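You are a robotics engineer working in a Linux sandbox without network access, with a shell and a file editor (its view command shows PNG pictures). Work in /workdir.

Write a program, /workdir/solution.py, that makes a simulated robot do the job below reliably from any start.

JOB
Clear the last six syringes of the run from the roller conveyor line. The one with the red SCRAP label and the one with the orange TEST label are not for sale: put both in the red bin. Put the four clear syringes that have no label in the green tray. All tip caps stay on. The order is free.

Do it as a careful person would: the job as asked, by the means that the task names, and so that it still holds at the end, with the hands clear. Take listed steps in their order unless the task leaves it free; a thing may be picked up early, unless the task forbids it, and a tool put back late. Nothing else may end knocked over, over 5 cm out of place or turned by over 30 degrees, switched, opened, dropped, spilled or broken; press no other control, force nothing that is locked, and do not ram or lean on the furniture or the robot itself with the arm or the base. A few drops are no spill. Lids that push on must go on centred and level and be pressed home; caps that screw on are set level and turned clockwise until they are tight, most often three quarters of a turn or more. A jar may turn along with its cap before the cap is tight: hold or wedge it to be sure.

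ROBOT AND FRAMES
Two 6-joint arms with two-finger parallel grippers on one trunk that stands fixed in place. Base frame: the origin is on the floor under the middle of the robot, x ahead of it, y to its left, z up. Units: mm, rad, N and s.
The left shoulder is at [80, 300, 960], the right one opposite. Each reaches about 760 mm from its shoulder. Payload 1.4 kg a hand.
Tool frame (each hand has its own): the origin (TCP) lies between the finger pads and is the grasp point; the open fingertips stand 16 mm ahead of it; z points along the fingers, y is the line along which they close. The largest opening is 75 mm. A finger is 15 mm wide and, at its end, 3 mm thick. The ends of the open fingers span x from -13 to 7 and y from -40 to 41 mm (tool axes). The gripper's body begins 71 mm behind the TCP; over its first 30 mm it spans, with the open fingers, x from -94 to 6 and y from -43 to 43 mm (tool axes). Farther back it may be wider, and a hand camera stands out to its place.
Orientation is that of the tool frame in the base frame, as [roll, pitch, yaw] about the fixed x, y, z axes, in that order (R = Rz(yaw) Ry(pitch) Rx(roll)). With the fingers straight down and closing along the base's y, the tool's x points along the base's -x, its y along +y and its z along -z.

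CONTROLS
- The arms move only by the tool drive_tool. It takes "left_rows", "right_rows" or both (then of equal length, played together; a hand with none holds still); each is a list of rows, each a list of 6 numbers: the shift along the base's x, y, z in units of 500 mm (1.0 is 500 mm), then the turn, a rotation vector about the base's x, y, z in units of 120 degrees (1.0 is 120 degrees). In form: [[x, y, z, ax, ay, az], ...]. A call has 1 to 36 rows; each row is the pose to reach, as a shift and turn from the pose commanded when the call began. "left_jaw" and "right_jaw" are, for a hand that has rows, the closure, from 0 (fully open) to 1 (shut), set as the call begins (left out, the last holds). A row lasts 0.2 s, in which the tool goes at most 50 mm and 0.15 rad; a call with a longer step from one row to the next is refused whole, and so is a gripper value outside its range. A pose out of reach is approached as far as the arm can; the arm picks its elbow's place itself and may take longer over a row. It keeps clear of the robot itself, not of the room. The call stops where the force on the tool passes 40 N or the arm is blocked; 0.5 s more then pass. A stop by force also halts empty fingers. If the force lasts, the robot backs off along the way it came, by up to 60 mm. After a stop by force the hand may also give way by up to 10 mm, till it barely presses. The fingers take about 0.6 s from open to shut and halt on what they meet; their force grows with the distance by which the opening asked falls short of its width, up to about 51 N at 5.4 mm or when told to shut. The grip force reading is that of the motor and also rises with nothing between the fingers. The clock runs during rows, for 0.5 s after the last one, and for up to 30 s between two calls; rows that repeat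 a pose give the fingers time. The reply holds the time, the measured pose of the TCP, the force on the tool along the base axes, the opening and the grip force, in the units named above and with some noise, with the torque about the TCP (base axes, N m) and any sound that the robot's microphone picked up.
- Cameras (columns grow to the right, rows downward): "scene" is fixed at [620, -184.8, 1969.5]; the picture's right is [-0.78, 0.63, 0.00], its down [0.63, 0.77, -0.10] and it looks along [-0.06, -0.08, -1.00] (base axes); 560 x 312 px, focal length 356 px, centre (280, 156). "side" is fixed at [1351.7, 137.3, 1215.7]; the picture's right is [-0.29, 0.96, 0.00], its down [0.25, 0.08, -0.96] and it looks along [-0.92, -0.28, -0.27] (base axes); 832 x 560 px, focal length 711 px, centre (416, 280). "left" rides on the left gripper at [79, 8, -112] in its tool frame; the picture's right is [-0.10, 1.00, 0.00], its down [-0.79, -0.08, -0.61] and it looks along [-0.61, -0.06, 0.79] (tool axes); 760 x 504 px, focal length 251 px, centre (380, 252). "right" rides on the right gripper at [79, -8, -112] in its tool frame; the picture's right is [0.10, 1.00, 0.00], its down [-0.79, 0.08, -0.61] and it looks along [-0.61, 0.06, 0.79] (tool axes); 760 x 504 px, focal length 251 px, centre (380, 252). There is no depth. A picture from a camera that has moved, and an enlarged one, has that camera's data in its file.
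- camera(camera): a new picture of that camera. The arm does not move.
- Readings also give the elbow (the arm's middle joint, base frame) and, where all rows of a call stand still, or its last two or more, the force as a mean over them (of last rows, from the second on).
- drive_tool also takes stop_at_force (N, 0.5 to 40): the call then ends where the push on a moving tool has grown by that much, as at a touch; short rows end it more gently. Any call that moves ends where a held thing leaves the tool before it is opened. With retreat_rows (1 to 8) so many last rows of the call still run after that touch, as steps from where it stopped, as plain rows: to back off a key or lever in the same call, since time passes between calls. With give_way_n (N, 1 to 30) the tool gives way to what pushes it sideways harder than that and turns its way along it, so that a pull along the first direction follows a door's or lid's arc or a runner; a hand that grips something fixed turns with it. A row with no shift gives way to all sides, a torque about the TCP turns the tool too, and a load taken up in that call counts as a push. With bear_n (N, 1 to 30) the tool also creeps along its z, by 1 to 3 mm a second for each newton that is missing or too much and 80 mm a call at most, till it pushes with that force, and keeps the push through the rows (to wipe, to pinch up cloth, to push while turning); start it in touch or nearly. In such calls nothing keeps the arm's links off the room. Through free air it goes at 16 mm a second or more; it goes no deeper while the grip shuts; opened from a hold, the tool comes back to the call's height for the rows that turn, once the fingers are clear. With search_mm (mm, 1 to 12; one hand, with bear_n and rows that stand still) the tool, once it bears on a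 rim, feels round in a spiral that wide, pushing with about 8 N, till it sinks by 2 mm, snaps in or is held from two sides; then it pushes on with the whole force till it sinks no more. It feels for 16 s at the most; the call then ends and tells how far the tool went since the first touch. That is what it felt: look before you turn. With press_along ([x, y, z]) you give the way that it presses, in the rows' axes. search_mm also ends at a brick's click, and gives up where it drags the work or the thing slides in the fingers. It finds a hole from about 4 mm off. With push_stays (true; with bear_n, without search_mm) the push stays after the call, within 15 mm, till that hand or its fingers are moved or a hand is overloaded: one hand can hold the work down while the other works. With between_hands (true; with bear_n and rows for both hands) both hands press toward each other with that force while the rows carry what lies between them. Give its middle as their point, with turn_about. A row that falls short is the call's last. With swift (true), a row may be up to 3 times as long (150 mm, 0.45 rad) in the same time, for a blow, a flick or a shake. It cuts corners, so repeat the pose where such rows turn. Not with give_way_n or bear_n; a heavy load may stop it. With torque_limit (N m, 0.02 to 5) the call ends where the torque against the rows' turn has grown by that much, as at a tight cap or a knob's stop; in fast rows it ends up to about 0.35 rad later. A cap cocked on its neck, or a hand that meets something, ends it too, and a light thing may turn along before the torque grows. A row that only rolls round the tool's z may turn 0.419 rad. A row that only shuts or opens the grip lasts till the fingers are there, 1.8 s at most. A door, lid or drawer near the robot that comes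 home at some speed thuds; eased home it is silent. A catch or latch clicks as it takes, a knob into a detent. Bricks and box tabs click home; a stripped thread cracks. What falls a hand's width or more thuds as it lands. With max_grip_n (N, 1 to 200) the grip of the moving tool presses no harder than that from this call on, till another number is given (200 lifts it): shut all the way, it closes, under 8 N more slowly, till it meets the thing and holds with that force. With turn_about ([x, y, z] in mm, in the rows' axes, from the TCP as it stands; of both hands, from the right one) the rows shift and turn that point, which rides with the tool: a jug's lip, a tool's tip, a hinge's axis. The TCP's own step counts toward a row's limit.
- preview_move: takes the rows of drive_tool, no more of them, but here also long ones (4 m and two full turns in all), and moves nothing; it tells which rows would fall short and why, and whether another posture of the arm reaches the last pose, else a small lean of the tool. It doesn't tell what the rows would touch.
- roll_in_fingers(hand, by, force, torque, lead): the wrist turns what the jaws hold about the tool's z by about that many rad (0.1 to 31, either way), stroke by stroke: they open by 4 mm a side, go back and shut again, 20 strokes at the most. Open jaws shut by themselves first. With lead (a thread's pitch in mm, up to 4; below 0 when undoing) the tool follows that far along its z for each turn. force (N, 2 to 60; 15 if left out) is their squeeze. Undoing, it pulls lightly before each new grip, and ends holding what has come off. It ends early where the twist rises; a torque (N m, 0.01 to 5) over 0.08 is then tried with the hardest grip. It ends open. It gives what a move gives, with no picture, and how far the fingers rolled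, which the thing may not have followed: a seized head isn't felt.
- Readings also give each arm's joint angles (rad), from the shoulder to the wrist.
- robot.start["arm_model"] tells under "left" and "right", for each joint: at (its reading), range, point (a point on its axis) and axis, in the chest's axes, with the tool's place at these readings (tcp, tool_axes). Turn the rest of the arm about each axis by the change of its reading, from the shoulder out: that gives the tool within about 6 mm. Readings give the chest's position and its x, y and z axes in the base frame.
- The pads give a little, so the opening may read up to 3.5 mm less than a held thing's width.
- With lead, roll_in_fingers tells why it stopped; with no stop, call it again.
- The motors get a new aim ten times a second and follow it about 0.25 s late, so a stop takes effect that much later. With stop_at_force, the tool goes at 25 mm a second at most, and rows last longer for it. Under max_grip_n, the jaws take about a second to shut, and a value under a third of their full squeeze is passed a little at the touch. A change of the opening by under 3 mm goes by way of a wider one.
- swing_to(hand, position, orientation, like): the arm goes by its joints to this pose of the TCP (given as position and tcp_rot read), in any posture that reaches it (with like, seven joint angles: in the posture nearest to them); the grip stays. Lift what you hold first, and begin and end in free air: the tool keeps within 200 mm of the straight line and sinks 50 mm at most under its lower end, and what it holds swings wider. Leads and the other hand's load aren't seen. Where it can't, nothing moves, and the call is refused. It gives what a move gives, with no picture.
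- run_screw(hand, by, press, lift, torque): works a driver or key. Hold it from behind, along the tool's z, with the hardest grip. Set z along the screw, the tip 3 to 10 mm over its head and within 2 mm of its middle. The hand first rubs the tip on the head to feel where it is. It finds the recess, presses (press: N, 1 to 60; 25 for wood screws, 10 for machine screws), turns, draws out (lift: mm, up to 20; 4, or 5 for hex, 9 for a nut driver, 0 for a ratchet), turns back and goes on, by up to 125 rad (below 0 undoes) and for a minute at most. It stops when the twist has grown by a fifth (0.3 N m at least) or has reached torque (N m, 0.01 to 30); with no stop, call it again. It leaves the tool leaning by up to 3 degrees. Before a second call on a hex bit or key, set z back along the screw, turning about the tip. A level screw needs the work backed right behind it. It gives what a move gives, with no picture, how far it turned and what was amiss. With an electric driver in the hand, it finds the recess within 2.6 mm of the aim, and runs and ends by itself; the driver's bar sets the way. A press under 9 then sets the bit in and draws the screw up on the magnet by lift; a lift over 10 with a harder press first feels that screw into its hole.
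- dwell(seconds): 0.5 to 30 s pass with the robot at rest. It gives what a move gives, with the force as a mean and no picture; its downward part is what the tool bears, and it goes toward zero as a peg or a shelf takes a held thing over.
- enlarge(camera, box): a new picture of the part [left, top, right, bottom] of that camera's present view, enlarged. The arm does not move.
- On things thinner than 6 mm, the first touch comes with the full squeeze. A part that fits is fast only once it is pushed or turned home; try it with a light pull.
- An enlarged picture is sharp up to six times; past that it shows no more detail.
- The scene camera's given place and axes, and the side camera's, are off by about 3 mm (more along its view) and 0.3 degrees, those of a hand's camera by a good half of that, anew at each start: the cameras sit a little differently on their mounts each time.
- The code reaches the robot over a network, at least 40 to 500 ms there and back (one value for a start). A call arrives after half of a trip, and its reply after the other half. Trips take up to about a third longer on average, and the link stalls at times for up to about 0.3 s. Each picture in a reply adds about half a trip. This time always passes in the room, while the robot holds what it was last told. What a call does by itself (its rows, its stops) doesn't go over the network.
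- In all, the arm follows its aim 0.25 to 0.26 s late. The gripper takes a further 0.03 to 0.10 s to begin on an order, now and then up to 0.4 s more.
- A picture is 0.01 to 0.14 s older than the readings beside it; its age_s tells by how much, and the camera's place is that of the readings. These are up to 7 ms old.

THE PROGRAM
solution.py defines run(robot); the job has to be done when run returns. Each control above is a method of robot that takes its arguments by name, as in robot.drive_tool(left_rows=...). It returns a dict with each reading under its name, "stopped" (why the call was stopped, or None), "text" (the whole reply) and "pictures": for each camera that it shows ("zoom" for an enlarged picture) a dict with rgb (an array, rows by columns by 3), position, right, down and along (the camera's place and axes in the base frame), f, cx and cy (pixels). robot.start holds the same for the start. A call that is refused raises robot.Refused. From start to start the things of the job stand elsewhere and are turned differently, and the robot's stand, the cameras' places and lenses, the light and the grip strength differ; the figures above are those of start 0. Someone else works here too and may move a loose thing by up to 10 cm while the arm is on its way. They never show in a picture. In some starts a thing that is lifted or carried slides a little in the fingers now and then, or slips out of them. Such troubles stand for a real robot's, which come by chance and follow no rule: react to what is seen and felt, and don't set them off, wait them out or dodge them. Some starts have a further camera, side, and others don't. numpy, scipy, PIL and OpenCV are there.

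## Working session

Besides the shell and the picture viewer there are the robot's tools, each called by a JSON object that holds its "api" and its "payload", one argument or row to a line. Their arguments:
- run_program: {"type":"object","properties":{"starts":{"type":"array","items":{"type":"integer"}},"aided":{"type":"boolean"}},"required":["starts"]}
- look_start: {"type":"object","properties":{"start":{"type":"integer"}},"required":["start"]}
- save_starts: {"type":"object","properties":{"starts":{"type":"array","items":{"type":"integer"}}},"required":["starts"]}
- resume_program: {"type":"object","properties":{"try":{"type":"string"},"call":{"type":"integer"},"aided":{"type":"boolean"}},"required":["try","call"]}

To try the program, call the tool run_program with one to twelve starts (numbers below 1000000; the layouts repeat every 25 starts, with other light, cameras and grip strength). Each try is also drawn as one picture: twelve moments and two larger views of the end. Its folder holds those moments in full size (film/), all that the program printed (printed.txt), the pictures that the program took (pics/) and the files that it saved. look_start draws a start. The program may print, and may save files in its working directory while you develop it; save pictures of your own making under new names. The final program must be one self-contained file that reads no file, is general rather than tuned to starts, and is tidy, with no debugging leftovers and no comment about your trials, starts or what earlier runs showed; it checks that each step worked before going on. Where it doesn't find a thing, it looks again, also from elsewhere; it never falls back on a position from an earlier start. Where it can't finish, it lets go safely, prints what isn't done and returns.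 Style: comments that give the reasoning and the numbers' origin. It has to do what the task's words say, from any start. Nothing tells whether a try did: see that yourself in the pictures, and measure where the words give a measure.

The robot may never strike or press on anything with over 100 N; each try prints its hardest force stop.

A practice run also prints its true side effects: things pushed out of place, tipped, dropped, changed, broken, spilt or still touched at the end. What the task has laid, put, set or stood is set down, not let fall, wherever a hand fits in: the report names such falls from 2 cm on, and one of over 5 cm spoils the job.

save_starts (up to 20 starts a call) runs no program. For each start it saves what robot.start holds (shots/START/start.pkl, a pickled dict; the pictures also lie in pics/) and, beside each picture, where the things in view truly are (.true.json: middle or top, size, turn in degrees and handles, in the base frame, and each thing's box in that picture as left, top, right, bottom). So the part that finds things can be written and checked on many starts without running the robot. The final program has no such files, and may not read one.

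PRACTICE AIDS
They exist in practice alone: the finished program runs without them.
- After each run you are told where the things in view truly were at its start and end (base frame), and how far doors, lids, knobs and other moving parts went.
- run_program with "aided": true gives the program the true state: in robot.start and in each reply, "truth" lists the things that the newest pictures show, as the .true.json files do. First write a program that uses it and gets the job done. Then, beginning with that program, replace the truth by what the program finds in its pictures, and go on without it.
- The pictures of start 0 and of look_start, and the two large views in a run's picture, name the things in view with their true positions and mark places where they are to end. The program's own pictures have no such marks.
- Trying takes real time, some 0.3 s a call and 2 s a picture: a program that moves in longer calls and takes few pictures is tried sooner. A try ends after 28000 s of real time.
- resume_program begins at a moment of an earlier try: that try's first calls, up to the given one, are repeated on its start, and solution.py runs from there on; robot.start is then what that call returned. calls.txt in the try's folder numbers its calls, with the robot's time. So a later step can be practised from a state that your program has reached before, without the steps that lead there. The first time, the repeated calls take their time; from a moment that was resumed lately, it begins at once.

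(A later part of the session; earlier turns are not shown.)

```bash
cd /workdir; cat src/c_vision.py src/d_cell.py
```

```text
# ---------------------------------------------------------------- pictures

LIGHT, BLUE, GREEN, RED = range(4)      # the channels of View.features
ANY = 4                                 # stands for a change of either sign in any of them


class View:
    """A picture with its camera."""

    def __init__(self, picture):
        axes = np.column_stack([picture[key] for key in ("right", "down", "along")])
        self.camera = pose(Rotation.from_matrix(axes).as_matrix(), picture["position"])
        self.f = picture["f"]
        self.centre = np.array([picture["cx"], picture["cy"]]) - 0.5    # arrays index pixel middles
        self.rgb = picture["rgb"]
        self.size = np.array(self.rgb.shape[1::-1])
        self.hidden = np.zeros(self.rgb.shape[:2], bool)    # where the ground is known to be covered
        # Logarithms turn contrasts into differences that do not depend on the exposure; the
        # offset keeps the grain of black parts small. Barrels and both labels are light in the
        # red channel, where the rollers are dark.
        r, g, b = cv2.split(np.log(cv2.GaussianBlur(np.float32(self.rgb), (0, 0), 0.7) + 25))
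        self.features = cv2.merge([r, b, np.minimum(g - r, g - b), r - np.maximum(g, b)])

    @property
    def eye(self):
        return self.camera[:3, 3]

    def depth(self, points):
        return (points - self.eye) @ self.camera[:3, 2]

    def pixels(self, points):
        local = (points - self.eye) @ self.camera[:3, :3]
        return self.centre + self.f * local[..., :2] / np.maximum(local[..., 2:], 1.0)

    def shows(self, points, border=0):
        px = self.pixels(points)
        return (self.depth(points) > 15) & np.all((px >= border) & (px <= self.size - 1 - border), -1)


def sample(image, px):
    px = np.float32(px)
    return cv2.remap(image, px[..., 0], px[..., 1], cv2.INTER_LINEAR, borderMode=cv2.BORDER_REPLICATE)


@dataclass
class Edges:
    """Points at which a model expects an edge, with the edge's normal in the picture. A step has
    `gain` x `channel` higher on the inner side; a ridge is a thin light line of that half width.
    Gains are about one over the edge's usual contrast, so that all kinds of edge count alike."""
    points: np.ndarray
    normals: np.ndarray
    channel: np.ndarray
    gain: np.ndarray
    ridge: np.ndarray

    @staticmethod
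    def along(view, corners, spacing, channel, gain, ridge=0.0):
        """Edges along a line that runs clockwise round its thing in the picture, `spacing` px apart."""
        fine = polyline(corners, 0.5)
        steps = np.diff(view.pixels(fine), axis=0)
        length = np.linalg.norm(steps, axis=1) * view.shows(fine[1:], 3)
        marks = np.flatnonzero(np.diff(np.cumsum(length) // spacing, prepend=0))
        normals = steps[marks] @ [[0, -1], [1, 0]] / length[marks, None]
        same = np.ones(len(marks))
        return Edges(fine[marks], normals, np.full(len(marks), channel), gain * same,
                     ridge * view.f / view.depth(fine[marks]))

    @staticmethod
    def joined(parts):
        return Edges(*(np.concatenate(v) for v in zip(*(vars(part).values() for part in parts))))

    def only(self, chosen):
        return Edges(*(v[chosen] for v in vars(self).values()))


def silhouette(view, points):
    """The closed, clockwise line of those points of a convex solid that bound it in the picture."""
    points = points[view.depth(points) > 15]
    if len(points) < 3:
        return points[:0]
    order = cv2.convexHull(np.float32(view.pixels(points)), returnPoints=False).ravel()
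    return points[np.append(order, order[0])]


def painted(view, things):
    """A picture of which thing (1, 2, ...; each a list of convex solids) covers each pixel."""
    image = np.zeros(view.size[::-1], np.uint8)
    for number, solids in enumerate(things, 1):
        for solid in solids:
            line = silhouette(view, solid)
            if len(line):
                cv2.fillConvexPoly(image, np.int32(np.round(view.pixels(line) * 4)), number, shift=2)
    return image


def look_up(image, px):
    px = np.clip(np.round(px).astype(int), 0, np.array(image.shape[1::-1]) - 1)
    return image[px[..., 1], px[..., 0]]


def covered(view, solids):
    """The pixels that these solids may cover, with a border of 3 px."""
    return cv2.dilate(painted(view, [solids]), np.ones((7, 7))) > 0


def uncovered(view, solids):
    """A filter that drops the edges which these solids may cover."""
    hidden = covered(view, solids)
    return lambda edges: edges and edges.only(~look_up(hidden, view.pixels(edges.points)))


def outlines(view, things, spacing=6):
    """The visible outlines of things, each given as (convex solids, channel, gain)."""
    things = sorted(things, key=lambda thing: -np.linalg.norm(thing[0][0].mean(0) - view.eye))
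    owner = painted(view, [thing[0] for thing in things])
    parts = []
    for number, (solids, channel, gain) in enumerate(things, 1):
        for solid in solids:
            line = silhouette(view, solid)
            if len(line):
                edges = Edges.along(view, line, spacing, channel, gain)
                px, out = view.pixels(edges.points), 2.5 * edges.normals
                parts.append(edges.only((look_up(owner, px - out) == number) & (look_up(owner, px + out) < number)))
    return Edges.joined(parts) if parts else None


def revolved(T, profile):
    """A convex solid of revolution about T's x axis, from (x, radius) pairs."""
    angles = np.arange(24) * 15 * DEG
    return carry(T, np.array([(x, r * np.cos(a), r * np.sin(a)) for x, r in profile for a in angles]))


# Profiles from enlarged pictures, with x toward the cap: the barrel with its shoulder, the tip cap,
# and the flange with the plunger's disc.
SYRINGE_PARTS = (((-66, BARREL_R), (30, BARREL_R), (34.5, 7.5), (37.5, 4.5)),
                 ((37.5, 4.2), (72, 3.1), (HALF_LENGTH, 1.8)),
                 ((-HALF_LENGTH, 12), (-68, FLANGE_R), (-65.5, FLANGE_R)))


def syringe_solids(T):
    return [revolved(T, part) for part in SYRINGE_PARTS]


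def rollers(line, first, last):
    """These rollers, as things for `outlines`: blue, with black gaps between them."""
    profile = ((-ROLLER_HALF, 9), (1.5 - ROLLER_HALF, ROLLER_R), (ROLLER_HALF - 1.5, ROLLER_R), (ROLLER_HALF, 9))
    return [([revolved(line @ level(0, k * PITCH, 0, 0), profile)], BLUE, 4.0) for k in range(first, last + 1)]


def hand_solids(T, opening):
    """Both fingers in convex slices, and the gripper's body. In pictures the gap between the
    fingers is 1.6 mm wider than the opening reads."""
    solids = [np.array(list(itertools.product((-94, 12), (-46, 46), (-58, -100))), float)]
    for side, i in itertools.product((-1, 1), range(len(FINGER_Z) - 1)):
        solids.append(np.array([(x[k], side * (opening / 2 + 0.8 + out * FINGER_THICK[k]), FINGER_Z[k])
                                for k in (i, i + 1) for x in (FINGER_FRONT, FINGER_BACK) for out in (0, 1)]))
    return [carry(T, solid) for solid in solids]


def rounded(size, inset, z):
    """A closed line `inset` mm inside a box's outer wall; the corners have a radius of 8 mm."""
    angles = np.linspace(0, np.pi / 2, 5)
    arcs = [np.c_[sx * (size[0] / 2 - 8) + (8 - inset) * np.cos(angles + k * np.pi / 2),
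                  sy * (size[1] / 2 - 8) + (8 - inset) * np.sin(angles + k * np.pi / 2), np.full(5, z)]
            for k, (sx, sy) in enumerate(((1, 1), (-1, 1), (-1, -1), (1, -1)))]
    return np.concatenate(arcs + [arcs[0][:1]])


def box_solid(T, box):
    return carry(T, np.concatenate([polyline(rounded(box.size, 0, z), 12) for z in (0, box.size[2] - 0.5)]))


def box_edges(view, T, box, spacing=6):
    """A box's outline against the table, and the light tops of its rim and of the tray's ribs.
    The outline's foot is left out, since the steel table mirrors the wall there."""
    line = silhouette(view, box_solid(T, box))
    if not len(line):
        return None
    outline = Edges.along(view, line, spacing / 2, box.channel, 1.4 / box.tint)
    parts = [outline.only(place_in(T, outline.points)[:, 2] > 0.3 * box.size[2])]
    ridges = [rounded(box.size, WALL / 2, box.size[2])]
    if box is TRAY:
        ridges += [np.array([[-RIB_HALF, y, RIB_TOP], [RIB_HALF, y, RIB_TOP]]) for y in (-LANE, 0, LANE)]
    ridges = Edges.joined([Edges.along(view, carry(T, ridge), spacing, LIGHT, 6.0, WALL / 2) for ridge in ridges])
    # Where the rim borders on the table, glare may make it the darker of the two.
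    inside = cv2.distanceTransform(painted(view, [[line]]), cv2.DIST_L2, 3)
    return Edges.joined(parts + [ridges.only(look_up(inside, view.pixels(ridges.points)) > ridges.ridge + 3)])


def beside_bin(edges, eye, T):
    """Those edges that the bin, standing at T, does not hide from the eye."""
    sight_lines = place_in(T, np.linspace(edges.points, eye, 60, axis=1))
    return edges.only(~np.all(abs(sight_lines) < np.multiply(BIN_SIZE, [0.5, 0.5, 1]) + 3, -1).any(1))


def responses(view, edges, reach):
    """How much the picture looks like each edge, 0 to 1, at offsets of -reach to reach px along
    its normal. Values saturate, so that a glint counts no more than a plain clear edge."""
    pad = 8
    offsets = np.arange(-reach - pad, reach + pad + 1)
    px = view.pixels(edges.points)[:, None] + offsets[:, None] * edges.normals[:, None]
    sideways = edges.normals[:, None] @ [[0, 1], [-1, 0]]
    profile = sum(sample(view.features, px + k * sideways) for k in (-1.5, 0, 1.5)) / 3
    if np.any((edges.channel == GREEN) & (edges.gain > 0)):
        # Red is much less green than grey is, so the bin's outline would pass for the tray's.
        # Nothing counts as less green than the table, which lies one tint below the tray.
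        green = profile[..., GREEN]
        np.maximum(green, min(np.percentile(green, 90) - TRAY.tint, -0.03), out=green)
    rows, at = np.arange(len(px))[:, None], np.arange(pad, len(offsets) - pad)
    width = np.clip(np.round(edges.ridge + 1.5).astype(int), 2, pad)[:, None]
    inner, outer = profile[rows, at - width], profile[rows, at + width]
    ridge = profile[rows, at] - (inner + outer) / 2 - abs(inner - outer) / 3
    change = np.where(edges.ridge[:, None, None] > 0, ridge, profile[rows, at - 1] - profile[rows, at + 1])
    # The tray's green is pale, so it counts four times.
    change = np.dstack([change, np.linalg.norm(change * [1, 1, 4, 1], axis=-1)])[rows[:, 0], :, edges.channel]
    return np.tanh(np.maximum(change * edges.gain[:, None], 0))


@dataclass
class Fit:
    move: np.ndarray    # takes the model from where it was expected to where the picture shows it
    support: float      # the share of the model's edges that are then found in place
    weakest: float      # the same share, among the edges that pin down the least certain motion
    doubt: float        # by how many mm the pivot's place is still uncertain


def twists(shifts=(), turns=()):
    """The ways in which a model may be off, as one standard deviation each: shifts in mm and
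    rotation vectors in rad."""
    return np.array([[*v, 0, 0, 0] for v in shifts] + [[0, 0, 0, *v] for v in turns], float)


def coarse_step(response, slope, random):
    """The motion that puts the most edges on strong responses, by a random search that narrows
    as the responses are blurred less. Of two equally good motions, the smaller one wins."""
    rows, reach, count = np.arange(len(slope)), response.shape[1] // 2, slope.shape[1]
    tries = random.normal(size=(3000, count))
    for blur in reach / np.array([7, 10, 14, 20, 28]):
        soft = cv2.GaussianBlur(np.pad(response, ((0, 0), (1, 1))), (int(3 * blur) * 2 + 3, 1), blur)
        soft -= soft.mean(1, keepdims=True)
        soft[:, [0, -1]] = 0
        score = soft[rows, np.clip(np.round(tries @ slope.T).astype(int) + reach + 1, 0, 2 * reach + 2)].mean(1)
        best = tries[np.argsort(-score * np.exp(-np.sum(tries ** 2, 1) / 80))[:30]]
        jitter = np.linalg.cholesky(np.linalg.inv(slope.T @ slope / len(rows) + blur ** 2 * np.eye(count)))
        scattered = np.repeat(best, 40, 0) + 0.5 * blur * random.normal(size=(1200, count)) @ jitter.T
        tries = np.concatenate([best, scattered])
    return tries[0]


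def fine_step(response, slope, amounts, step):
    """Robust least squares from `step` on, held toward zero amounts; also which edges are in place."""
    rows, reach = np.arange(len(slope)), response.shape[1] // 2
    offsets = np.arange(-reach, reach + 1)
    for window in (3.0, 2.0, 1.5, 1.5):
        weight = response ** 3 * np.exp(-0.5 * ((offsets - (slope @ step)[:, None]) / window) ** 2)
        peak = np.clip(weight.argmax(1), 2, 2 * reach - 2)
        near = peak[:, None] + np.arange(-2, 3)
        local = np.take_along_axis(response, near, 1) ** 3 + 1e-9
        found = np.sum(local * offsets[near], 1) / local.sum(1)
        # Neighbouring edges share their errors, so each counts as if it were 2 px uncertain.
        trust = response[rows, peak] * np.exp(-0.5 * ((found - slope @ step) / window) ** 2) / 2.0 ** 2
        step = np.linalg.solve(slope.T @ (trust[:, None] * slope) + np.eye(len(step)),
                               slope.T @ (trust * found) - amounts)
    # In place: with a quarter of its usual contrast or more, and within the picture's blur.
    return step, (response[rows, peak] > 0.25) & (abs(found - slope @ step) < 1.5)


def fit_edges(view, edges_at, freedom, pivot, restarts=0):
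    """Move a model until its edges lie on those of the picture.

    edges_at(move) gives the edges of the moved model, and `freedom` the twists (about `pivot`)
    that are allowed. A coarse search over the whole freedom comes first, so that the least squares
    do not settle on a neighbouring roller or rib. A poor fit is begun anew from other poses."""
    random, ones = np.random.default_rng(0), np.eye(len(freedom))

    def motion(amounts):
        twist = amounts @ freedom
        R = turn(twist[3:])
        return pose(R, pivot + twist[:3] - R @ pivot)

    def fit_from(amounts):
        for is_first in (True, False, False):
            edges = edges_at(motion(amounts))
            if edges is None or len(edges.points) < 20:
                return Fit(np.eye(4), 0.0, 0.0, np.inf)
            # By how many pixels each edge moves along its normal, for each twist.
            moved = np.array([view.pixels(carry(motion(0.01 * one), edges.points)) for one in ones])
            slope = np.sum((moved - view.pixels(edges.points)) * edges.normals, -1).T / 0.01
            # The search covers 2.5 standard deviations for all but the most mobile edges.
            reach = int(np.clip(2.5 * np.percentile(np.linalg.norm(slope, axis=1), 92) + 6, 8, 60))
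            response = responses(view, edges, reach if is_first else 8)
            step = coarse_step(response, slope, random) if is_first else np.zeros(len(ones))
            step, in_place = fine_step(response, slope, amounts, step)
            amounts = amounts + step
        # An edge that is missed by the picture's border may lie just outside it.
        counted = in_place | view.shows(edges.points, 25)
        # A box that has slid lengthwise still matches along its sides; only its ends tell.
        known, knowable = (part.T @ part / 2.0 ** 2 + ones for part in (slope[in_place], slope[counted]))
        doubt = np.sqrt(np.linalg.norm(freedom[:, :3].T @ np.linalg.inv(known) @ freedom[:, :3], 2))
        weakest = eigh(known, knowable, eigvals_only=True).min()
        return Fit(motion(amounts), in_place.sum() / max(counted.sum(), 20), weakest, doubt)

    best = fit_from(np.zeros(len(ones)))
    for spread in np.linspace(1, 3, restarts):
        if best.support > 0.85 and best.weakest > 0.3:
            break
        best = max(best, fit_from(random.normal(0, spread, len(ones))), key=lambda fit: fit.support + fit.weakest / 4)
    return best


# ---------------------------------------------------------------- what is known of the cell

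@dataclass(frozen=True)
class Box:
    name: str
    size: tuple
    channel: int
    tint: float     # how far its colour channel lies above that of the grey table, read off pictures


TRAY = Box("green tray", TRAY_SIZE, GREEN, 0.14)
BIN = Box("red bin", BIN_SIZE, RED, 0.6)
LINE = Box("conveyor", (2 * LINE_HALF, np.inf, LINE_TOP - TABLE_Z), BLUE, 0.25)


def radius_at(x):
    """A syringe's radius, x mm from its middle toward the cap."""
    return np.select([x < -HALF_LENGTH, x < -65, x < 35, x < HALF_LENGTH], [0, FLANGE_R, BARREL_R, 4], 0)


@dataclass(eq=False)
class Syringe:
    pose: np.ndarray    # at mid-length, x toward the cap
    labelled: bool

    @property
    def box(self):
        return BIN if self.labelled else TRAY

    def coincides(self, other):
        """Whether most of this barrel lies where the other syringe is."""
        barrel = place_in(other.pose, carry(self.pose, np.outer(np.linspace(-65, 35, 11), [1, 0, 0])))
        return np.mean((abs(barrel[:, 0]) < HALF_LENGTH) & (abs(barrel[:, 1]) < 1.5 * BARREL_R)) > 0.5

    def blocks(self):
        """The round flange as a wide and a tall block, the barrel as two in a row, and the cap."""
        z, slope = self.pose[2, 3], self.pose[2, 0]
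        parts = ((-70, 5, FLANGE_R, 6), (-70, 5, BARREL_R, FLANGE_R),
                 (-39, 26, BARREL_R, BARREL_R), (12, 26, BARREL_R, BARREL_R), (56, 19, 4, 4))
        return [block(self.pose, x, 0, half, wide, z + slope * x + abs(slope) * half + tall)
                for x, half, wide, tall in parts]


class Cell:
    """The conveyor's frame (x along a roller toward the table, y along the line), the poses of the
    boxes, and the syringes."""

    def __init__(self, line=None, blocked=()):
        self.line, self.boxes, self.syringes = line, {}, []
        self.blocked = list(blocked)    # places where something unseen stopped a syringe on its way down

    @property
    def complete(self):
        return self.line is not None and len(self.boxes) == 2

    def blocks(self, without=None):
        """All obstacles; as long as the cell is unknown, the bin's height everywhere."""
        if not self.complete:
            return [block(np.eye(4), 0, 0, 2000, 2000, TABLE_Z + BIN_SIZE[2])]
        # The rollers' crowns are left out: the fingertips are meant to touch them.
        found = [block(self.line, side * (LINE_HALF + inner) / 2, 0, (LINE_HALF - inner) / 2, 900, top)
                 for side in (-1, 1) for inner, top in ((GAP_HALF, RAIL_TOP), (RAIL_HALF, LINE_TOP))]
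        found.append(block(self.line, 0, 0, LINE_HALF, 900, ROLLER_Z - 4))
        return found + self.box_parts() + [part for s in self.syringes if s is not without for part in s.blocks()]

    def box_parts(self):
        ribs = [block(self.boxes[TRAY], 0, y, RIB_HALF, WALL / 2, TABLE_Z + RIB_TOP) for y in (-LANE, 0, LANE)]
        return ribs + [wall for box, T in self.boxes.items() for wall in box_blocks(T, box.size)]

    def beyond(self, box, points):
        """How far points lie outside a box's walls, seen from above; negative inside."""
        return (abs(place_in(self.boxes[box], points)[..., :2]) - np.array(box.size[:2]) / 2).max(-1)

    def box_round(self, point):
        return next((box for box in self.boxes if self.beyond(box, point) < 0), None)

    def over_line(self, points):
        return abs(place_in(self.line, points)[..., 0]) < LINE_HALF

    def within_bounds(self, points):
        """Where a syringe can have got to: the conveyor, and the table for its length round the boxes."""
        return self.over_line(points) | (np.minimum(self.beyond(TRAY, points), self.beyond(BIN, points)) < 160)

    def in_valley(self, T):
        return bool(self.over_line(T[:3, 3])) and abs(T[2, 3] - VALLEY_Z) < 0.01

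    def crowd(self, spots, radius):
        """How many syringes or blocked places lie within that radius of each spot."""
        places = [s.pose[:3, 3] for s in self.syringes] + self.blocked
        return sum(np.linalg.norm(spots[:, :2, 3] - place[:2], axis=1) < radius for place in places)

    def landmark_by(self, syringe):
        place = syringe.pose[:3, 3]
        return LINE if self.over_line(place) else min(self.boxes, key=lambda box: self.beyond(box, place))

    def is_done(self, syringe):
        ends = carry(syringe.pose, np.outer([-HALF_LENGTH, HALF_LENGTH], [1, 0, 0]))
        # An end that rests on the rim, or a barrel across the tray's ribs, lies 5 mm or more over the rim.
        return self.beyond(syringe.box, ends).max() < 3 and ends[:, 2].max() < TABLE_Z + syringe.box.size[2] + 4

    def resting(self, T, eye):
        """The pose of a syringe that is seen from `eye` as if it were at T, on what lies under it."""
        along = np.arange(-68.0, 69.0, 2.0)
        rays = carry(T, np.outer(along, [1, 0, 0])) - eye
        local = np.linalg.inv(self.line) @ shifted(T, (T[:3, 3] - eye) * (VALLEY_Z - T[2, 3]) / (T[2, 3] - eye[2]))
        is_parallel = abs(local[1, 0]) < np.sin(8 * DEG)
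        # Only with its cap over the rail does a syringe sink fully between two rollers.
        if is_parallel and local[0, 0] > 0 and -30 < local[0, 3] < 18:
            return self.line @ level(local[0, 3], (np.floor(local[1, 3] / PITCH) + 0.5) * PITCH, VALLEY_Z - ROLLER_Z, 0)
        supports = self.box_parts() + [
            block(self.line, 0, 0, ROLLER_HALF, 900, VALLEY_Z - BARREL_R if is_parallel else ROLLER_Z + ROLLER_R),
            block(self.line, (LINE_HALF + GAP_HALF) / 2, 0, (LINE_HALF - GAP_HALF) / 2, 900, RAIL_TOP - 2)]
        heights, slopes = TABLE_Z + LYING, np.linspace(-0.6, 0.6, 121)
        for _ in range(4):
            axis = eye + rays * ((heights - eye[2]) / rays[:, 2])[:, None]
            # It takes the slope that lets its centre of mass sink lowest.
            rise = np.outer(slopes, along - BALANCE)
            sunk = (ground_under(axis, 0, supports) + radius_at(along) - rise).max(1)
            heights = sunk.min() + rise[sunk.argmin()]
        return pose(about(2, heading_of(T)) @ about(1, -np.arctan(slopes[sunk.argmin()])), axis.mean(0))

    def above_covers(self, edges, eye):
        """Those edges on the conveyor that its side covers do not hide from the eye."""
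        points, eye = place_in(self.line, edges.points), place_in(self.line, eye)
        part = np.clip((GAP_HALF - np.sign(eye[0]) * points[:, 0]) / np.maximum(abs(eye[0] - points[:, 0]), 1), 0, 1)
        return edges.only(points[:, 2] + part * (eye[2] - points[:, 2]) > LINE_TOP - ROLLER_Z)

    def contrast(self, T):
        """The channel and gain by which a syringe at T stands out from its ground."""
        box = self.box_round(T[:3, 3])
        if box:
            return box.channel, -1.2 / box.tint
        return (LIGHT, 4.0) if self.in_valley(T) else (ANY, 3.0)

    def fit_syringe(self, view, T, mm, visible=lambda edges: edges):
        """Fit the outline of a syringe that is expected within some `mm` of T. In a valley it can
        only slide along the rollers; elsewhere it may also be turned and tilted."""
        if self.in_valley(T):
            freedom = twists([mm * T[:3, 0], min(0.2 * mm, 1.5) * T[:3, 1]])
        else:
            freedom = twists([mm * T[:3, 0], 0.6 * mm * T[:3, 1], 0.3 * mm * UP],
                             [0.6 * mm * DEG * UP, 0.4 * mm * DEG * T[:3, 1]])
        channel, gain = self.contrast(T)

        def edges_at(move):
            edges = outlines(view, [(syringe_solids(move @ T), channel, gain)], 3)
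            if edges and channel == RED:
                # A label does not show against the red bin.
                edges = edges.only(np.digitize(place_in(move @ T, edges.points)[:, 0], LABEL) != 1)
            return visible(edges)

        return fit_edges(view, edges_at, freedom, T[:3, 3])

    def search_syringe(self, view, T, eye, shifts, visible=lambda edges: edges):
        """The support and pose of the best fit from several starts: shifted along the syringe, whose
        straight sides match anywhere, and either way round. A pose in a valley is the likeliest."""
        best = 0, 0, T
        for shift in shifts:
            for flip in (0, np.pi):
                start = self.resting(T @ level(shift, 0, 0, flip), eye)
                fit = self.fit_syringe(view, start, 7, visible)
                merit = fit.support + fit.weakest / 4 + 0.1 * self.in_valley(start)
                if merit > best[0]:
                    best = merit, fit.support, fit.move @ start
            if best[0] > 1.05:      # nearly the whole outline, ends included: no other start beats that
                break
        return best[1:]
```

```bash
cd /workdir; cat src/e_survey.py src/g_plan.py; cat dev.py x_move.py nn.sh fits.py
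```

```text
# ---------------------------------------------------------------- finding things from above

# The part of the room that the right arm can work in, with a border (lowest and highest x, y).
AREA = np.array([[0.0, -850.0], [1000.0, 350.0]])


def sharpened(robot, picture, points, zoom=3):
    """The scene camera's picture, larger, with enlarged tiles pasted in wherever these points are."""
    size = np.array(picture["rgb"].shape[1::-1])
    whole = dict(picture, rgb=cv2.resize(picture["rgb"], None, fx=zoom, fy=zoom),
                 **{key: zoom * picture[key] for key in ("f", "cx", "cy")})
    view, tile = View(picture), size // zoom
    for corner in tile * np.unique(np.minimum(view.pixels(points[view.shows(points)]) // tile, zoom - 1), axis=0):
        part = robot.enlarge(camera="scene", box=[int(v) for v in (*corner, *(corner + tile))])["pictures"]["zoom"]
        scale = whole["f"] / part["f"]
        left, top = np.array([whole["cx"] - scale * part["cx"], whole["cy"] - scale * part["cy"]]) - zoom * corner
        warp = np.array([[scale, 0, left + (scale - 1) / 2], [0, scale, top + (scale - 1) / 2]])
        rgb = cv2.warpAffine(part["rgb"], warp, tuple(map(int, zoom * tile)), borderMode=cv2.BORDER_REPLICATE)
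        (x0, y0), (x1, y1) = np.int32([zoom * corner, zoom * (corner + tile)])
        # Each tile has an exposure of its own.
        gain = whole["rgb"][y0:y1, x0:x1].mean((0, 1)) / rgb.mean((0, 1))
        whole["rgb"][y0:y1, x0:x1] = np.clip(rgb * gain, 0, 255)
    return View(whole)


class Plan:
    """A level plane of a view, resampled as a map: columns along x, rows along y."""

    def __init__(self, view, z, cell, area=AREA):
        self.cell = cell
        x, y = np.meshgrid(*(np.arange(low, high, cell) for low, high in area.T))
        self.points = np.stack([x, y, np.full(x.shape, z)], -1)
        self.px, self.seen = view.pixels(self.points), view.shows(self.points)
        self.features = sample(view.features, self.px)

    def matches(self, image, pattern, radius, headings):
        """How well pattern(x, y), a function of a thing's own axes, fits at each heading and place;
        1 is a perfect match."""
        n = int(radius / self.cell)
        x, y = np.meshgrid(*[np.arange(-n, n + 1) * self.cell] * 2)
        image = np.float32(image * self.seen)
        kernels = (np.float32(pattern(c * x + s * y, c * y - s * x))
                   for c, s in zip(np.cos(headings), np.sin(headings)))
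        return np.array([cv2.filter2D(image, -1, kernel / kernel[kernel > 0].sum(), borderType=cv2.BORDER_CONSTANT)
                         for kernel in kernels])

    def peak(self, scores, headings):
        at = np.unravel_index(scores.argmax(), scores.shape)
        return scores[at], level(*self.points[at[1:]], headings[at[0]])


def find_box(view, box):
    """The pose of a box, or None: a patch of its colour and size, with none of that colour round it."""
    plan = Plan(view, TABLE_Z + 0.7 * box.size[2], 4.0)
    colour = plan.features[..., box.channel]
    colour = ramp(colour - np.median(colour[plan.seen]), 0.25 * box.tint, 0.75 * box.tint)
    # Closing bridges the syringes that may lie in it.
    colour = cv2.morphologyEx(colour, cv2.MORPH_CLOSE, cv2.getStructuringElement(cv2.MORPH_ELLIPSE, (9, 9)))

    def pattern(x, y):
        outside = np.maximum(abs(x) - box.size[0] / 2, abs(y) - box.size[1] / 2)
        return (outside < 0) - 1.0 * ((outside >= 0) & (outside < 24))

    headings = np.arange(0, 180, 5) * DEG
    score, T = plan.peak(plan.matches(colour, pattern, 150, headings), headings)
    T[2, 3] = TABLE_Z
    fit = fit_edges(view, lambda move: box_edges(view, move @ T, box, 4),
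                    twists(6 * T[:3, :2].T, [4 * DEG * UP]), T[:3, 3], restarts=6)
    # The arm may hide part of it, so a little under half of its colour and its edges will do.
    return fit.move @ T if score > 0.4 and fit.support > 0.45 and fit.weakest > 0.15 else None


def find_line(view, near):
    """The frame of the conveyor by the point `near` on the table's side, or None. Eleven rollers
    in a row, blue with dark gaps, are matched; nothing else in the room has their pitch."""
    plan = Plan(view, ROLLER_Z + 3, 3.0)
    blueness = plan.features[..., BLUE] - plan.features[..., LIGHT]
    stripes = np.clip(blueness - np.median(blueness[plan.seen]), 0, 0.4)

    def pattern(x, y):
        return np.cos(2 * np.pi * y / PITCH) * (abs(x) < ROLLER_HALF) * (abs(y) < 5.5 * PITCH)

    headings = np.arange(0, 180, 2) * DEG
    score, T = plan.peak(plan.matches(stripes, pattern, 185, headings), headings)
    T[2, 3] = ROLLER_Z
    if place_in(T, near)[0] < 0:
        T = T @ level(0, 0, 0, np.pi)
    # Follow the rollers there in steps, so that the error of the heading cannot add up.
    goal = round(place_in(T, near)[1] / PITCH)
    for step in (0, goal // 2, goal - goal // 2):
        T = T @ level(0, step * PITCH, 0, 0)
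        fit = fit_edges(view, lambda move: outlines(view, rollers(move @ T, -10, 10), 4),
                        twists([9 * T[:3, 0], 5 * T[:3, 1]], [1.5 * DEG * UP]), T[:3, 3])
        T = fit.move @ T
    # Syringes and glints cover many of the rollers' edges, so a third of them will do.
    return T if score > 0.025 and fit.support > 0.3 else None


def standing_out(view, cell, before):
    """For each pixel, from 0 to 1, how far it stands out as a syringe would: light on the rollers,
    colourless in a box, and elsewhere different from an earlier view of the cell (if any). Each
    ramp begins above the grain and shading of that ground and ends at a barrel's contrast."""
    band = carry(cell.line, np.array([(x, y, VALLEY_Z - ROLLER_Z) for x in (-GAP_HALF, GAP_HALF) for y in (-700, 700)]))
    region = painted(view, [[polyline(band[[0, 1, 3, 2]], 40)],
                            *([box_solid(T, box)] for box, T in cell.boxes.items())])
    features, image = view.features, np.zeros(region.shape, np.float32)
    if before is not None:
        # The running median takes out shadows and changes of the exposure.
        change = np.uint8(np.clip(128 + 100 * (features - before.features)[..., :3], 0, 255))
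        change = cv2.absdiff(change, cv2.medianBlur(change, 61)).max(-1) / 100
        image = cv2.blur(ramp(change, 0.05, 0.15), (3, 3)) * (region == 0) * ~before.hidden
    light = features[..., LIGHT][region == 1]
    image[region == 1] = ramp(light - np.median(light), 0.2, 0.55) if light.size else 0
    for number, box in enumerate(cell.boxes, 2):
        inside = cv2.erode(np.uint8(region == number), np.ones((5, 5))) > 0
        if inside.any():
            colour, light = features[..., box.channel][inside], features[..., LIGHT][inside]
            # Deep shadows are colourless too, but dark.
            image[inside] = (ramp((np.percentile(colour, 60) - colour) / box.tint, 0.4, 0.8)
                             * ramp(light - np.median(light), -0.7, -0.45))
    return np.float32(image * ~view.hidden)


def spot_syringes(view, cell, before, foot):
    """Scores and rough poses of what looks like a syringe, on a plane between all their heights."""
    plan = Plan(view, 882.0, 2.0)
    image = sample(standing_out(view, cell, before), plan.px)

    def pattern(x, y):
        outside = abs(y) - radius_at(x)
        return np.select([outside < 0, (outside < 7) & (abs(x) < HALF_LENGTH + 6)], [1.0, -0.8], 0)

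    allowed = cell.within_bounds(plan.points) & (np.linalg.norm(plan.points - foot, axis=-1) < FARTHEST)
    headings = np.arange(0, 360, 5) * DEG
    scores = plan.matches(image, pattern, 84, headings) * allowed
    for _ in range(2 * COUNT):
        best, T = plan.peak(scores, headings)
        if best < 0.27:
            return
        # Each pixel counts for one syringe only, or a row of flanges would pass for a further one.
        x, y, _ = place_in(T, plan.points).transpose(2, 0, 1)
        weights = pattern(x, y)
        yield min(best, np.sum(weights * image) / np.sum(weights > 0)), T
        image[(abs(x) < HALF_LENGTH + 3) & (abs(y) < radius_at(0.95 * x) + 2)] = 0
        # Matches that lie along this one are the same syringe again; one across it may be another.
        for score, across in zip(scores, abs(np.sin(headings - heading_of(T)))):
            if across < np.sin(28 * DEG):
                score[(abs(x) < 130) & (abs(y) < 14 + 50 * across)] = 0


def label_share(view, T):
    """The share of the barrel's middle that is red or orange: half as red as the bin, or more."""
    x, y = grid(np.arange(-32, 8, 1.5), [-5, -2.5, 0, 2.5, 5])
    points = carry(T, np.c_[x, y, np.sqrt(BARREL_R ** 2 - y ** 2)])
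    return float(np.mean(sample(view.features, view.pixels(points)[None])[0, :, RED] > 0.3))


def find_syringes(view, cell, before, foot):
    """The spots at which a syringe's outline is found too, the surest first. Glints on the rollers
    and the edges of the rails pass one of the two tests, but hardly both. A label covers most of
    the barrel's middle, but its print and a glint take some of that, so a small share counts."""
    found = []
    for score, rough in spot_syringes(view, cell, before, foot):
        if score > 0.25:
            support, T = cell.search_syringe(view, rough, view.eye, [0, -16, 16, -32, 32])
            note("spot", T[:3, 3].round(), round(heading_of(T) / DEG), "%.2f %.2f L%.2f" % (score, support, label_share(view, T)))  # DEV
            T = cell.resting(T, view.eye)
            if cell.box_round(T[:3, 3]):
                # The ground is plain there, but a wall's shadow may swallow one side of the outline.
                is_sure = score * support > 0.2 and support > 0.45
            else:
                is_sure = score * support > 0.25 and (support > 0.6 or cell.in_valley(T))
            if is_sure:
                found.append((score * support, Syringe(T, label_share(view, T) > 0.15)))
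    return [syringe for _, syringe in sorted(found, key=lambda entry: -entry[0])]


# ---------------------------------------------------------------- choosing grasps and releases

@dataclass(frozen=True)
class Pinch:
    places: tuple       # where along the syringe, from its middle
    thickness: float    # of what is pinched there
    opening: float      # on the way down
    depth: float        # of the fingertips below the barrel's axis
    press: float        # how far beyond that they are commanded
    roll: float         # the most degrees by which the hand may lean sideways to gain reach


# Places at which the 15 mm wide fingers are clear of the flange and of the barrel's shoulder.
BARREL_PLACES = (-30, -15, 0, 12, 22)
# In a valley the fingertips can get no lower than the crowns of the two rollers, so they are set
# down on these. With more roll, the lower one would stop short of the barrel's widest part.
IN_VALLEY = Pinch(BARREL_PLACES, 2 * BARREL_R, 34.0, 1.5, 7.0, 7.5)
# Elsewhere they stop half way to the ground; in the tray they must fit between the ribs.
LOOSE = Pinch((-48, *BARREL_PLACES), 2 * BARREL_R, 32.0, 4.0, 4.0, 22.5)
IN_TRAY = Pinch((-48, *BARREL_PLACES), 2 * BARREL_R, 25.0, 4.0, 3.0, 15.0)
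# The cap juts out over the rail, so a leaning hand can get round it. It then bears only the
# syringe's own weight, on a short way to a valley where the barrel can be reached.
BY_CAP = Pinch((52, 58), 7.5, 18.0, 3.0, 6.0, 30.0)
LET_GO_OPENING = 25.0   # 3.5 mm a side off the barrel
LONGEST_FALL = 45.0     # mm; the job allows 50
HOVER = 45.0            # mm over a grasp, from where the hand's camera checks it
# Points on a syringe, for tests of its clearance.
LOAD = np.concatenate([revolved(np.eye(4), [(x, r)])[::3] for x, r in
                       [(-75, 12), (-67, FLANGE_R)] + [(x, BARREL_R) for x in (-50, -30, -10, 10, 30)]
                       + [(x, 4) for x in (45, 60, 75)]])


# All costs below are weighed against each other in one unit: a millimetre of fall at the release.

def spots_in(cell, box, foot):
    """Poses in which a syringe may be laid into a box, and what each costs. The side away from
    the arm's foot is filled first, so that the leaning hand need not reach over the others. The
    bin's walls are high, so there it keeps 8 mm off them, for the error of the hand and the hold."""
    T = cell.boxes[box]
    if box is TRAY:
        # The outer lanes are aimed at 2 mm inward, to give the flange as much room as the barrel.
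        x, y, heading = grid([0], [-1.5 * LANE + 2, -0.5 * LANE, 0.5 * LANE, 1.5 * LANE - 2], [0, np.pi])
    else:
        x, y, heading, flip = grid([-5, 0, 5], np.arange(-37.5, 38, 7.5), np.arange(-30, 31, 6) * DEG, [0, np.pi])
        heading = heading + flip
    spots = level(x, y, WALL + LYING, heading)
    room = np.array(box.size[:2]) / 2 - WALL - abs(carry(spots, LOAD)[..., :2]).max(1)
    fits = room.min(1) > (8 if box is BIN else 0)
    spots, room = T @ spots[fits], room[fits]
    cost = 30 * cell.crowd(spots, 0.6 * LANE) - 0.03 * np.linalg.norm(spots[:, :3, 3] - foot, axis=1)
    if box is BIN:
        cost += 0.7 * np.maximum(14 - room, 0).sum(1) + 10 * abs(np.sin(heading_of(spots) - heading_of(T)))
    return spots, cost - cost.min()


def free_valleys(cell, foot):
    """Poses in which a syringe may be laid back on the rollers, and what each costs: best are
    those a little over half the arm's reach away, where any grasp can be made."""
    valley, backward = grid(np.arange(-12, 12) + 0.5, [0, 1])
    # Laid backward, it rests its flange on the rail.
    spots = cell.line @ level(0, valley * PITCH, VALLEY_Z - ROLLER_Z + 6 * backward, np.pi * backward)
    far = abs(np.linalg.norm(spots[:, :3, 3] - foot, axis=1) - 500)
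    return spots, 200 * cell.crowd(spots, 1.5 * PITCH) + 25 * backward + 0.1 * far


def pinches(facing, along, pitch, depth):
    """Tool poses in the frame of a syringe, with the fingertips' lowest corner `depth` mm below
    its axis and `along` mm from its middle."""
    R = tool_turn(facing, pitch, 0)
    corner = TIP + np.multiply.outer(-np.sign(pitch), [FINGER_FRONT[-1], 0, 0])
    return pose(R, np.stack(np.broadcast_arrays(along, 0, -depth), -1) - np.einsum("nij,nj->ni", R, corner))


def rolled(syringes, holds, rolls):
    """Tool poses for every syringe pose, hold and roll about the syringe's axis, in that order."""
    return syringes[:, None, None] @ pose(about(0, rolls), np.zeros(3)) @ holds[:, None]


def reach_cost(arm, tools, rise):
    """Small for poses that are well within reach, also `rise` mm higher; infinite out of reach."""
    slack = np.minimum(*(arm.reach.slack(arm.as_read(shifted(tools, up * UP))) for up in (0, rise)))
    return np.where(slack > 4, 0.5 * np.maximum(SLACK + 6 - slack, 0) + 40 / np.maximum(slack, 4), np.inf)


def clearance(tools, opening, blocks, at_tips):
    """How far tool poses must rise for the hand to be clear, by `at_tips` mm at the fingertips.
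    The tool's turn is known to a few degrees, so the margin grows with the distance from them."""
    points = hand_points(opening)
    margin = at_tips + 0.06 * np.linalg.norm(points - TIP, axis=1)
    return np.concatenate([lift_needed(carry(part, points), margin, blocks)
                           for part in np.array_split(tools, len(tools) // 2000 + 1)])


def releases(arm, cell, place, holds, near=None):
    """For each hold, the best way to lay its syringe down at a place: its cost and the tool pose.
    The cost is mostly the height in mm from which the syringe has to be let go; if the hand is
    already there, the way from its pose `near` counts too."""
    spots, spot_cost = free_valleys(cell, arm.reach.foot) if place is LINE else spots_in(cell, place, arm.reach.foot)
    rolls = np.arange(-48, 49, 6) * DEG
    tools = rolled(spots, holds, rolls)
    cost = np.zeros(tools.shape[:3]) + spot_cost[:, None, None] + 6 * rolls ** 2
    if near is not None:
        cost += 0.05 * np.linalg.norm(tools[..., :2, 3] - near[:2, 3], axis=-1)
        cost += 4 * np.linalg.norm(tools[..., :3, :3] - near[:3, :3], axis=(-2, -1))
    blocks = cell.blocks()
    lift = np.full(cost.shape, 2.0)
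    if place is not LINE:
        lift[:] = lift_needed(carry(spots, LOAD), 2.0, blocks)[:, None, None]
    # Only the promising poses are worth the test of the whole hand. The fingertips must stay over
    # the tray's ribs: opened within a lane, they would wedge there and lift the tray.
    rough = cost + lift + reach_cost(arm, tools, 2 * TRAVEL_GAP)
    fair = rough < rough.min((0, 2), keepdims=True) + LONGEST_FALL
    lift[fair] = np.maximum(lift[fair], clearance(tools[fair], LET_GO_OPENING, blocks, 3.5))
    tools = shifted(tools, lift[..., None] * UP)
    cost[fair] += reach_cost(arm, tools[fair], 2 * TRAVEL_GAP)
    # Falls beyond 14 mm count threefold, to stay under 2 cm in spite of the arm's error.
    cost = np.where(fair & (lift < LONGEST_FALL), cost + lift + 2 * np.maximum(lift - 14, 0), np.inf)
    if place is TRAY:
        # The hand's camera has to see the tray past the bin, which may stand right beside it.
        eyes = (tools[fair] @ arm.camera)[:, :3, 3]
        sight_lines = np.linspace(eyes, (eyes + cell.boxes[TRAY][:3, 3]) / 2, 6, axis=1)
        cost[fair] += 0.5 * np.maximum(lift_needed(sight_lines, 15.0, [box_block(cell.boxes[BIN], BIN_SIZE)]), 0)
    choices = []
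    for hold in range(len(holds)):
        spot, roll = np.unravel_index(cost[:, hold].argmin(), cost[:, hold].shape)
        choices.append((cost[spot, hold, roll], tools[spot, hold, roll]))
    return choices


def choose_grasp(arm, cell, syringe, pinch):
    """The tool pose for picking a syringe up, in its frame, or None. The pitch stays in the hold
    and decides how the hand can lean in the box, so grasp and release are chosen together.
    Beyond 45 degrees of pitch the hand's camera would come down to the conveyor's cover."""
    facing, along, pitch = grid([0, np.pi], pinch.places, np.arange(-45, 21, 7.5) * DEG)
    holds, rolls = pinches(facing, along, pitch, pinch.depth), np.arange(-pinch.roll, pinch.roll + 1, 2.5) * DEG
    tools = rolled(syringe.pose[None], holds, rolls)[0]
    cost = reach_cost(arm, tools, 20) + 2.5 * abs(rolls) / DEG
    # Best is a pinch at the centre of mass, pitched a little so that the camera sees it well.
    cost += (0.004 * (along + 10) ** 2 + 16 * (pitch + 15 * DEG) ** 2)[:, None]
    able = np.isfinite(cost)
    # The conveyor may be touched, but the boxes would be pushed away.
    margin = -0.5 if cell.over_line(syringe.pose[:3, 3]) else 2.5
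    hindered = np.maximum(clearance(tools[able], pinch.opening, cell.blocks(syringe), margin), 0)
    cost[able] += np.where(hindered < 12, 10 * hindered, np.inf)
    best = np.argsort(cost.min(1))[:20]
    best = best[np.isfinite(cost.min(1)[best])]
    if not len(best):
        return None
    choices = releases(arm, cell, LINE if pinch is BY_CAP else syringe.box, holds[best])
    hold = best[np.argmin(cost.min(1)[best] + [min(release_cost, 500) for release_cost, _ in choices])]
    note("chose", round(along[hold]), round(pitch[hold] / DEG), "yaw", 0, "roll", round(rolls[cost[hold].argmin()] / DEG), "cost %.0f" % cost[hold].min())  # DEV
    return np.linalg.inv(syringe.pose) @ tools[hold, cost[hold].argmin()]

# ---- development only
import pickle, time
LOG=[]; NOTE=[]; VERB=True
def note(*a):
    print('%5.1f'%NOW[0],*a,file=open('notes.txt','a'))
    if a[0] in ('CALL',): print('%5.1f'%NOW[0],*a)
NOW=[0.0]
class Spy:
    def __init__(s,r): s.r=r; s.start=r.start; s.Refused=r.Refused; s.truth=r.start.get('truth'); s.n=0
    def __getattr__(s,name):
        def call(**kw):
            r=getattr(s.r,name)(**kw); s.n+=1
            NOW[0]=r.get('time',NOW[0])
            if r.get('truth'): s.truth=r['truth']
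            e={k:v for k,v in r.items() if k!='pictures'}; e['pics']={k:{**p,'rgb':cv2.imencode('.jpg',p['rgb'],[cv2.IMWRITE_JPEG_QUALITY,95,cv2.IMWRITE_JPEG_SAMPLING_FACTOR,cv2.IMWRITE_JPEG_SAMPLING_FACTOR_444])[1]} for k,p in (r.get('pictures') or {}).items()}
            LOG.append(dict(n=s.n,name=name,kw=kw,**e))
            if r.get('stopped') or 'sound' in r.get('text','').lower() or 'hear' in r.get('text','').lower(): note('CALL',s.n,r.get('stopped'),r['text'][r['text'].find('heard'):][:60])
            return r
        return call
_fit=fit_edges; FITS=[]
def fit_edges(view,edges_at,freedom,pivot,restarts=0):
    import sys
    F=_fit(view,edges_at,freedom,pivot,restarts); who=sys._getframe(1).f_code.co_name
    if who in('locate_hand','fit_syringe'): who=sys._getframe(2).f_code.co_name+'*'
    if view.rgb.shape[1]>1000 or who.startswith('<gen'):
        if not who.startswith('<gen'): note(' fit -',who,'%.2f %.2f'%(F.support,F.weakest))
        return F
    im=view.rgb.copy(); e=edges_at(F.move)
    if e is not None and len(e.points):
        for p,r in zip(view.pixels(e.points),responses(view,e,2)[:,1:4].max(1)): cv2.circle(im,tuple(np.int32(np.round(p))),1,(0,255,0) if r>.25 else (255,0,255),-1)
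    txt='%s %.2f %.2f %s %s'%(who,F.support,F.weakest,(carry(F.move,pivot[None])[0]-pivot).round(1),np.degrees(turn_of(F.move[:3,:3])).round(1))
    cv2.imwrite('fit%03d.jpg'%len(FITS),cv2.putText(im[...,::-1].copy(),'%d '%len(FITS)+txt,(5,im.shape[0]-8),0,.5,(0,255,255),1)); note(' fit',len(FITS),txt); FITS.append(txt)
    return F
import copy
_look=Arm.look; JOB=[]; _init=Job.__init__
def init(s,r): JOB.append(s); _init(s,r)
def look(s):
    j=JOB[0]; v=_look(s); c=j.cell
    LOG[-1]['state']=copy.deepcopy(dict(shift=s.shift,twist=s.twist,width=s.width,hold=j.hold,held=j.held and (j.held.pose,j.held.labelled),line=c.line,boxes={b.name:T for b,T in c.boxes.items()},syr=[(y.pose,y.labelled) for y in c.syringes],fit=len(FITS))); return v
Arm.look=look; Job.__init__=init
_run=run
def run(robot):
    robot=Spy(robot)
    try: _run(robot)
    finally: pickle.dump(dict(start={k:v for k,v in robot.start.items()},log=LOG),open('log.pkl','wb'))

# ---- development only: make the belief wrong, as if a thing had been moved
_pick=Job.pick; RND=np.random.default_rng(); MOVES=[0]
def pick(s,syr,pinch):
    if MOVES[0]<4 and RND.random()<0.25:
        MOVES[0]+=1; k=RND.choice([-3,-1,1,3]); syr.pose=shifted(syr.pose,s.cell.line[:3,1]*k*PITCH); note('CALL moved syringe',k)
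    _pick(s,syr,pinch)
    if MOVES[0]<4 and RND.random()<0.6:
        MOVES[0]+=1; box=s.held.box; T=s.cell.boxes[box]; a=RND.uniform(0,6.28); d=RND.choice([20,34,50,70,100]); h=RND.normal(0,8)*DEG
        N=level(T[0,3]+d*np.cos(a),T[1,3]+d*np.sin(a),TABLE_Z,heading_of(T)+h); M=N@np.linalg.inv(T)
        for y in s.cell.syringes:
            if s.cell.box_round(y.pose[:3,3]) is box: y.pose=M@y.pose
        s.cell.boxes[box]=N; note('CALL moved',box.name,place_in(T,N[:3,3]).round(),round(h/DEG))
Job.pick=pick
#!/bin/bash
# nn.sh run start...: compact notes
r=$(printf %03d $1); shift
for s in "$@"; do echo "== $s"; grep -e chose -e shut -e TROUBLE -e '---' -e opened -e CALL -e 'survey [0-5]' runs/${r}_start$s/notes.txt | cut -c1-75 | sed 's/^ *[0-9.]* \(chose\|shut\|opened\)/\1/; s/yaw 0 //' | awk '{printf "%s | ", $0} /TROUBLE|opened/ {print ""}' | sed 's/  */ /g'; done
import sys,glob,cv2
from tk import *
ims=[]
for a in sys.argv[1:]:
    r,s,ks=a.split(':'); d='/workdir/runs/%03d_start%s'%(int(r),s)
    ims+=[cv2.imread(d+'/fit%03d.jpg'%int(k))[...,::-1] for k in ks.split(',')]
sheet(ims,2,'a',scale=0.85)
```

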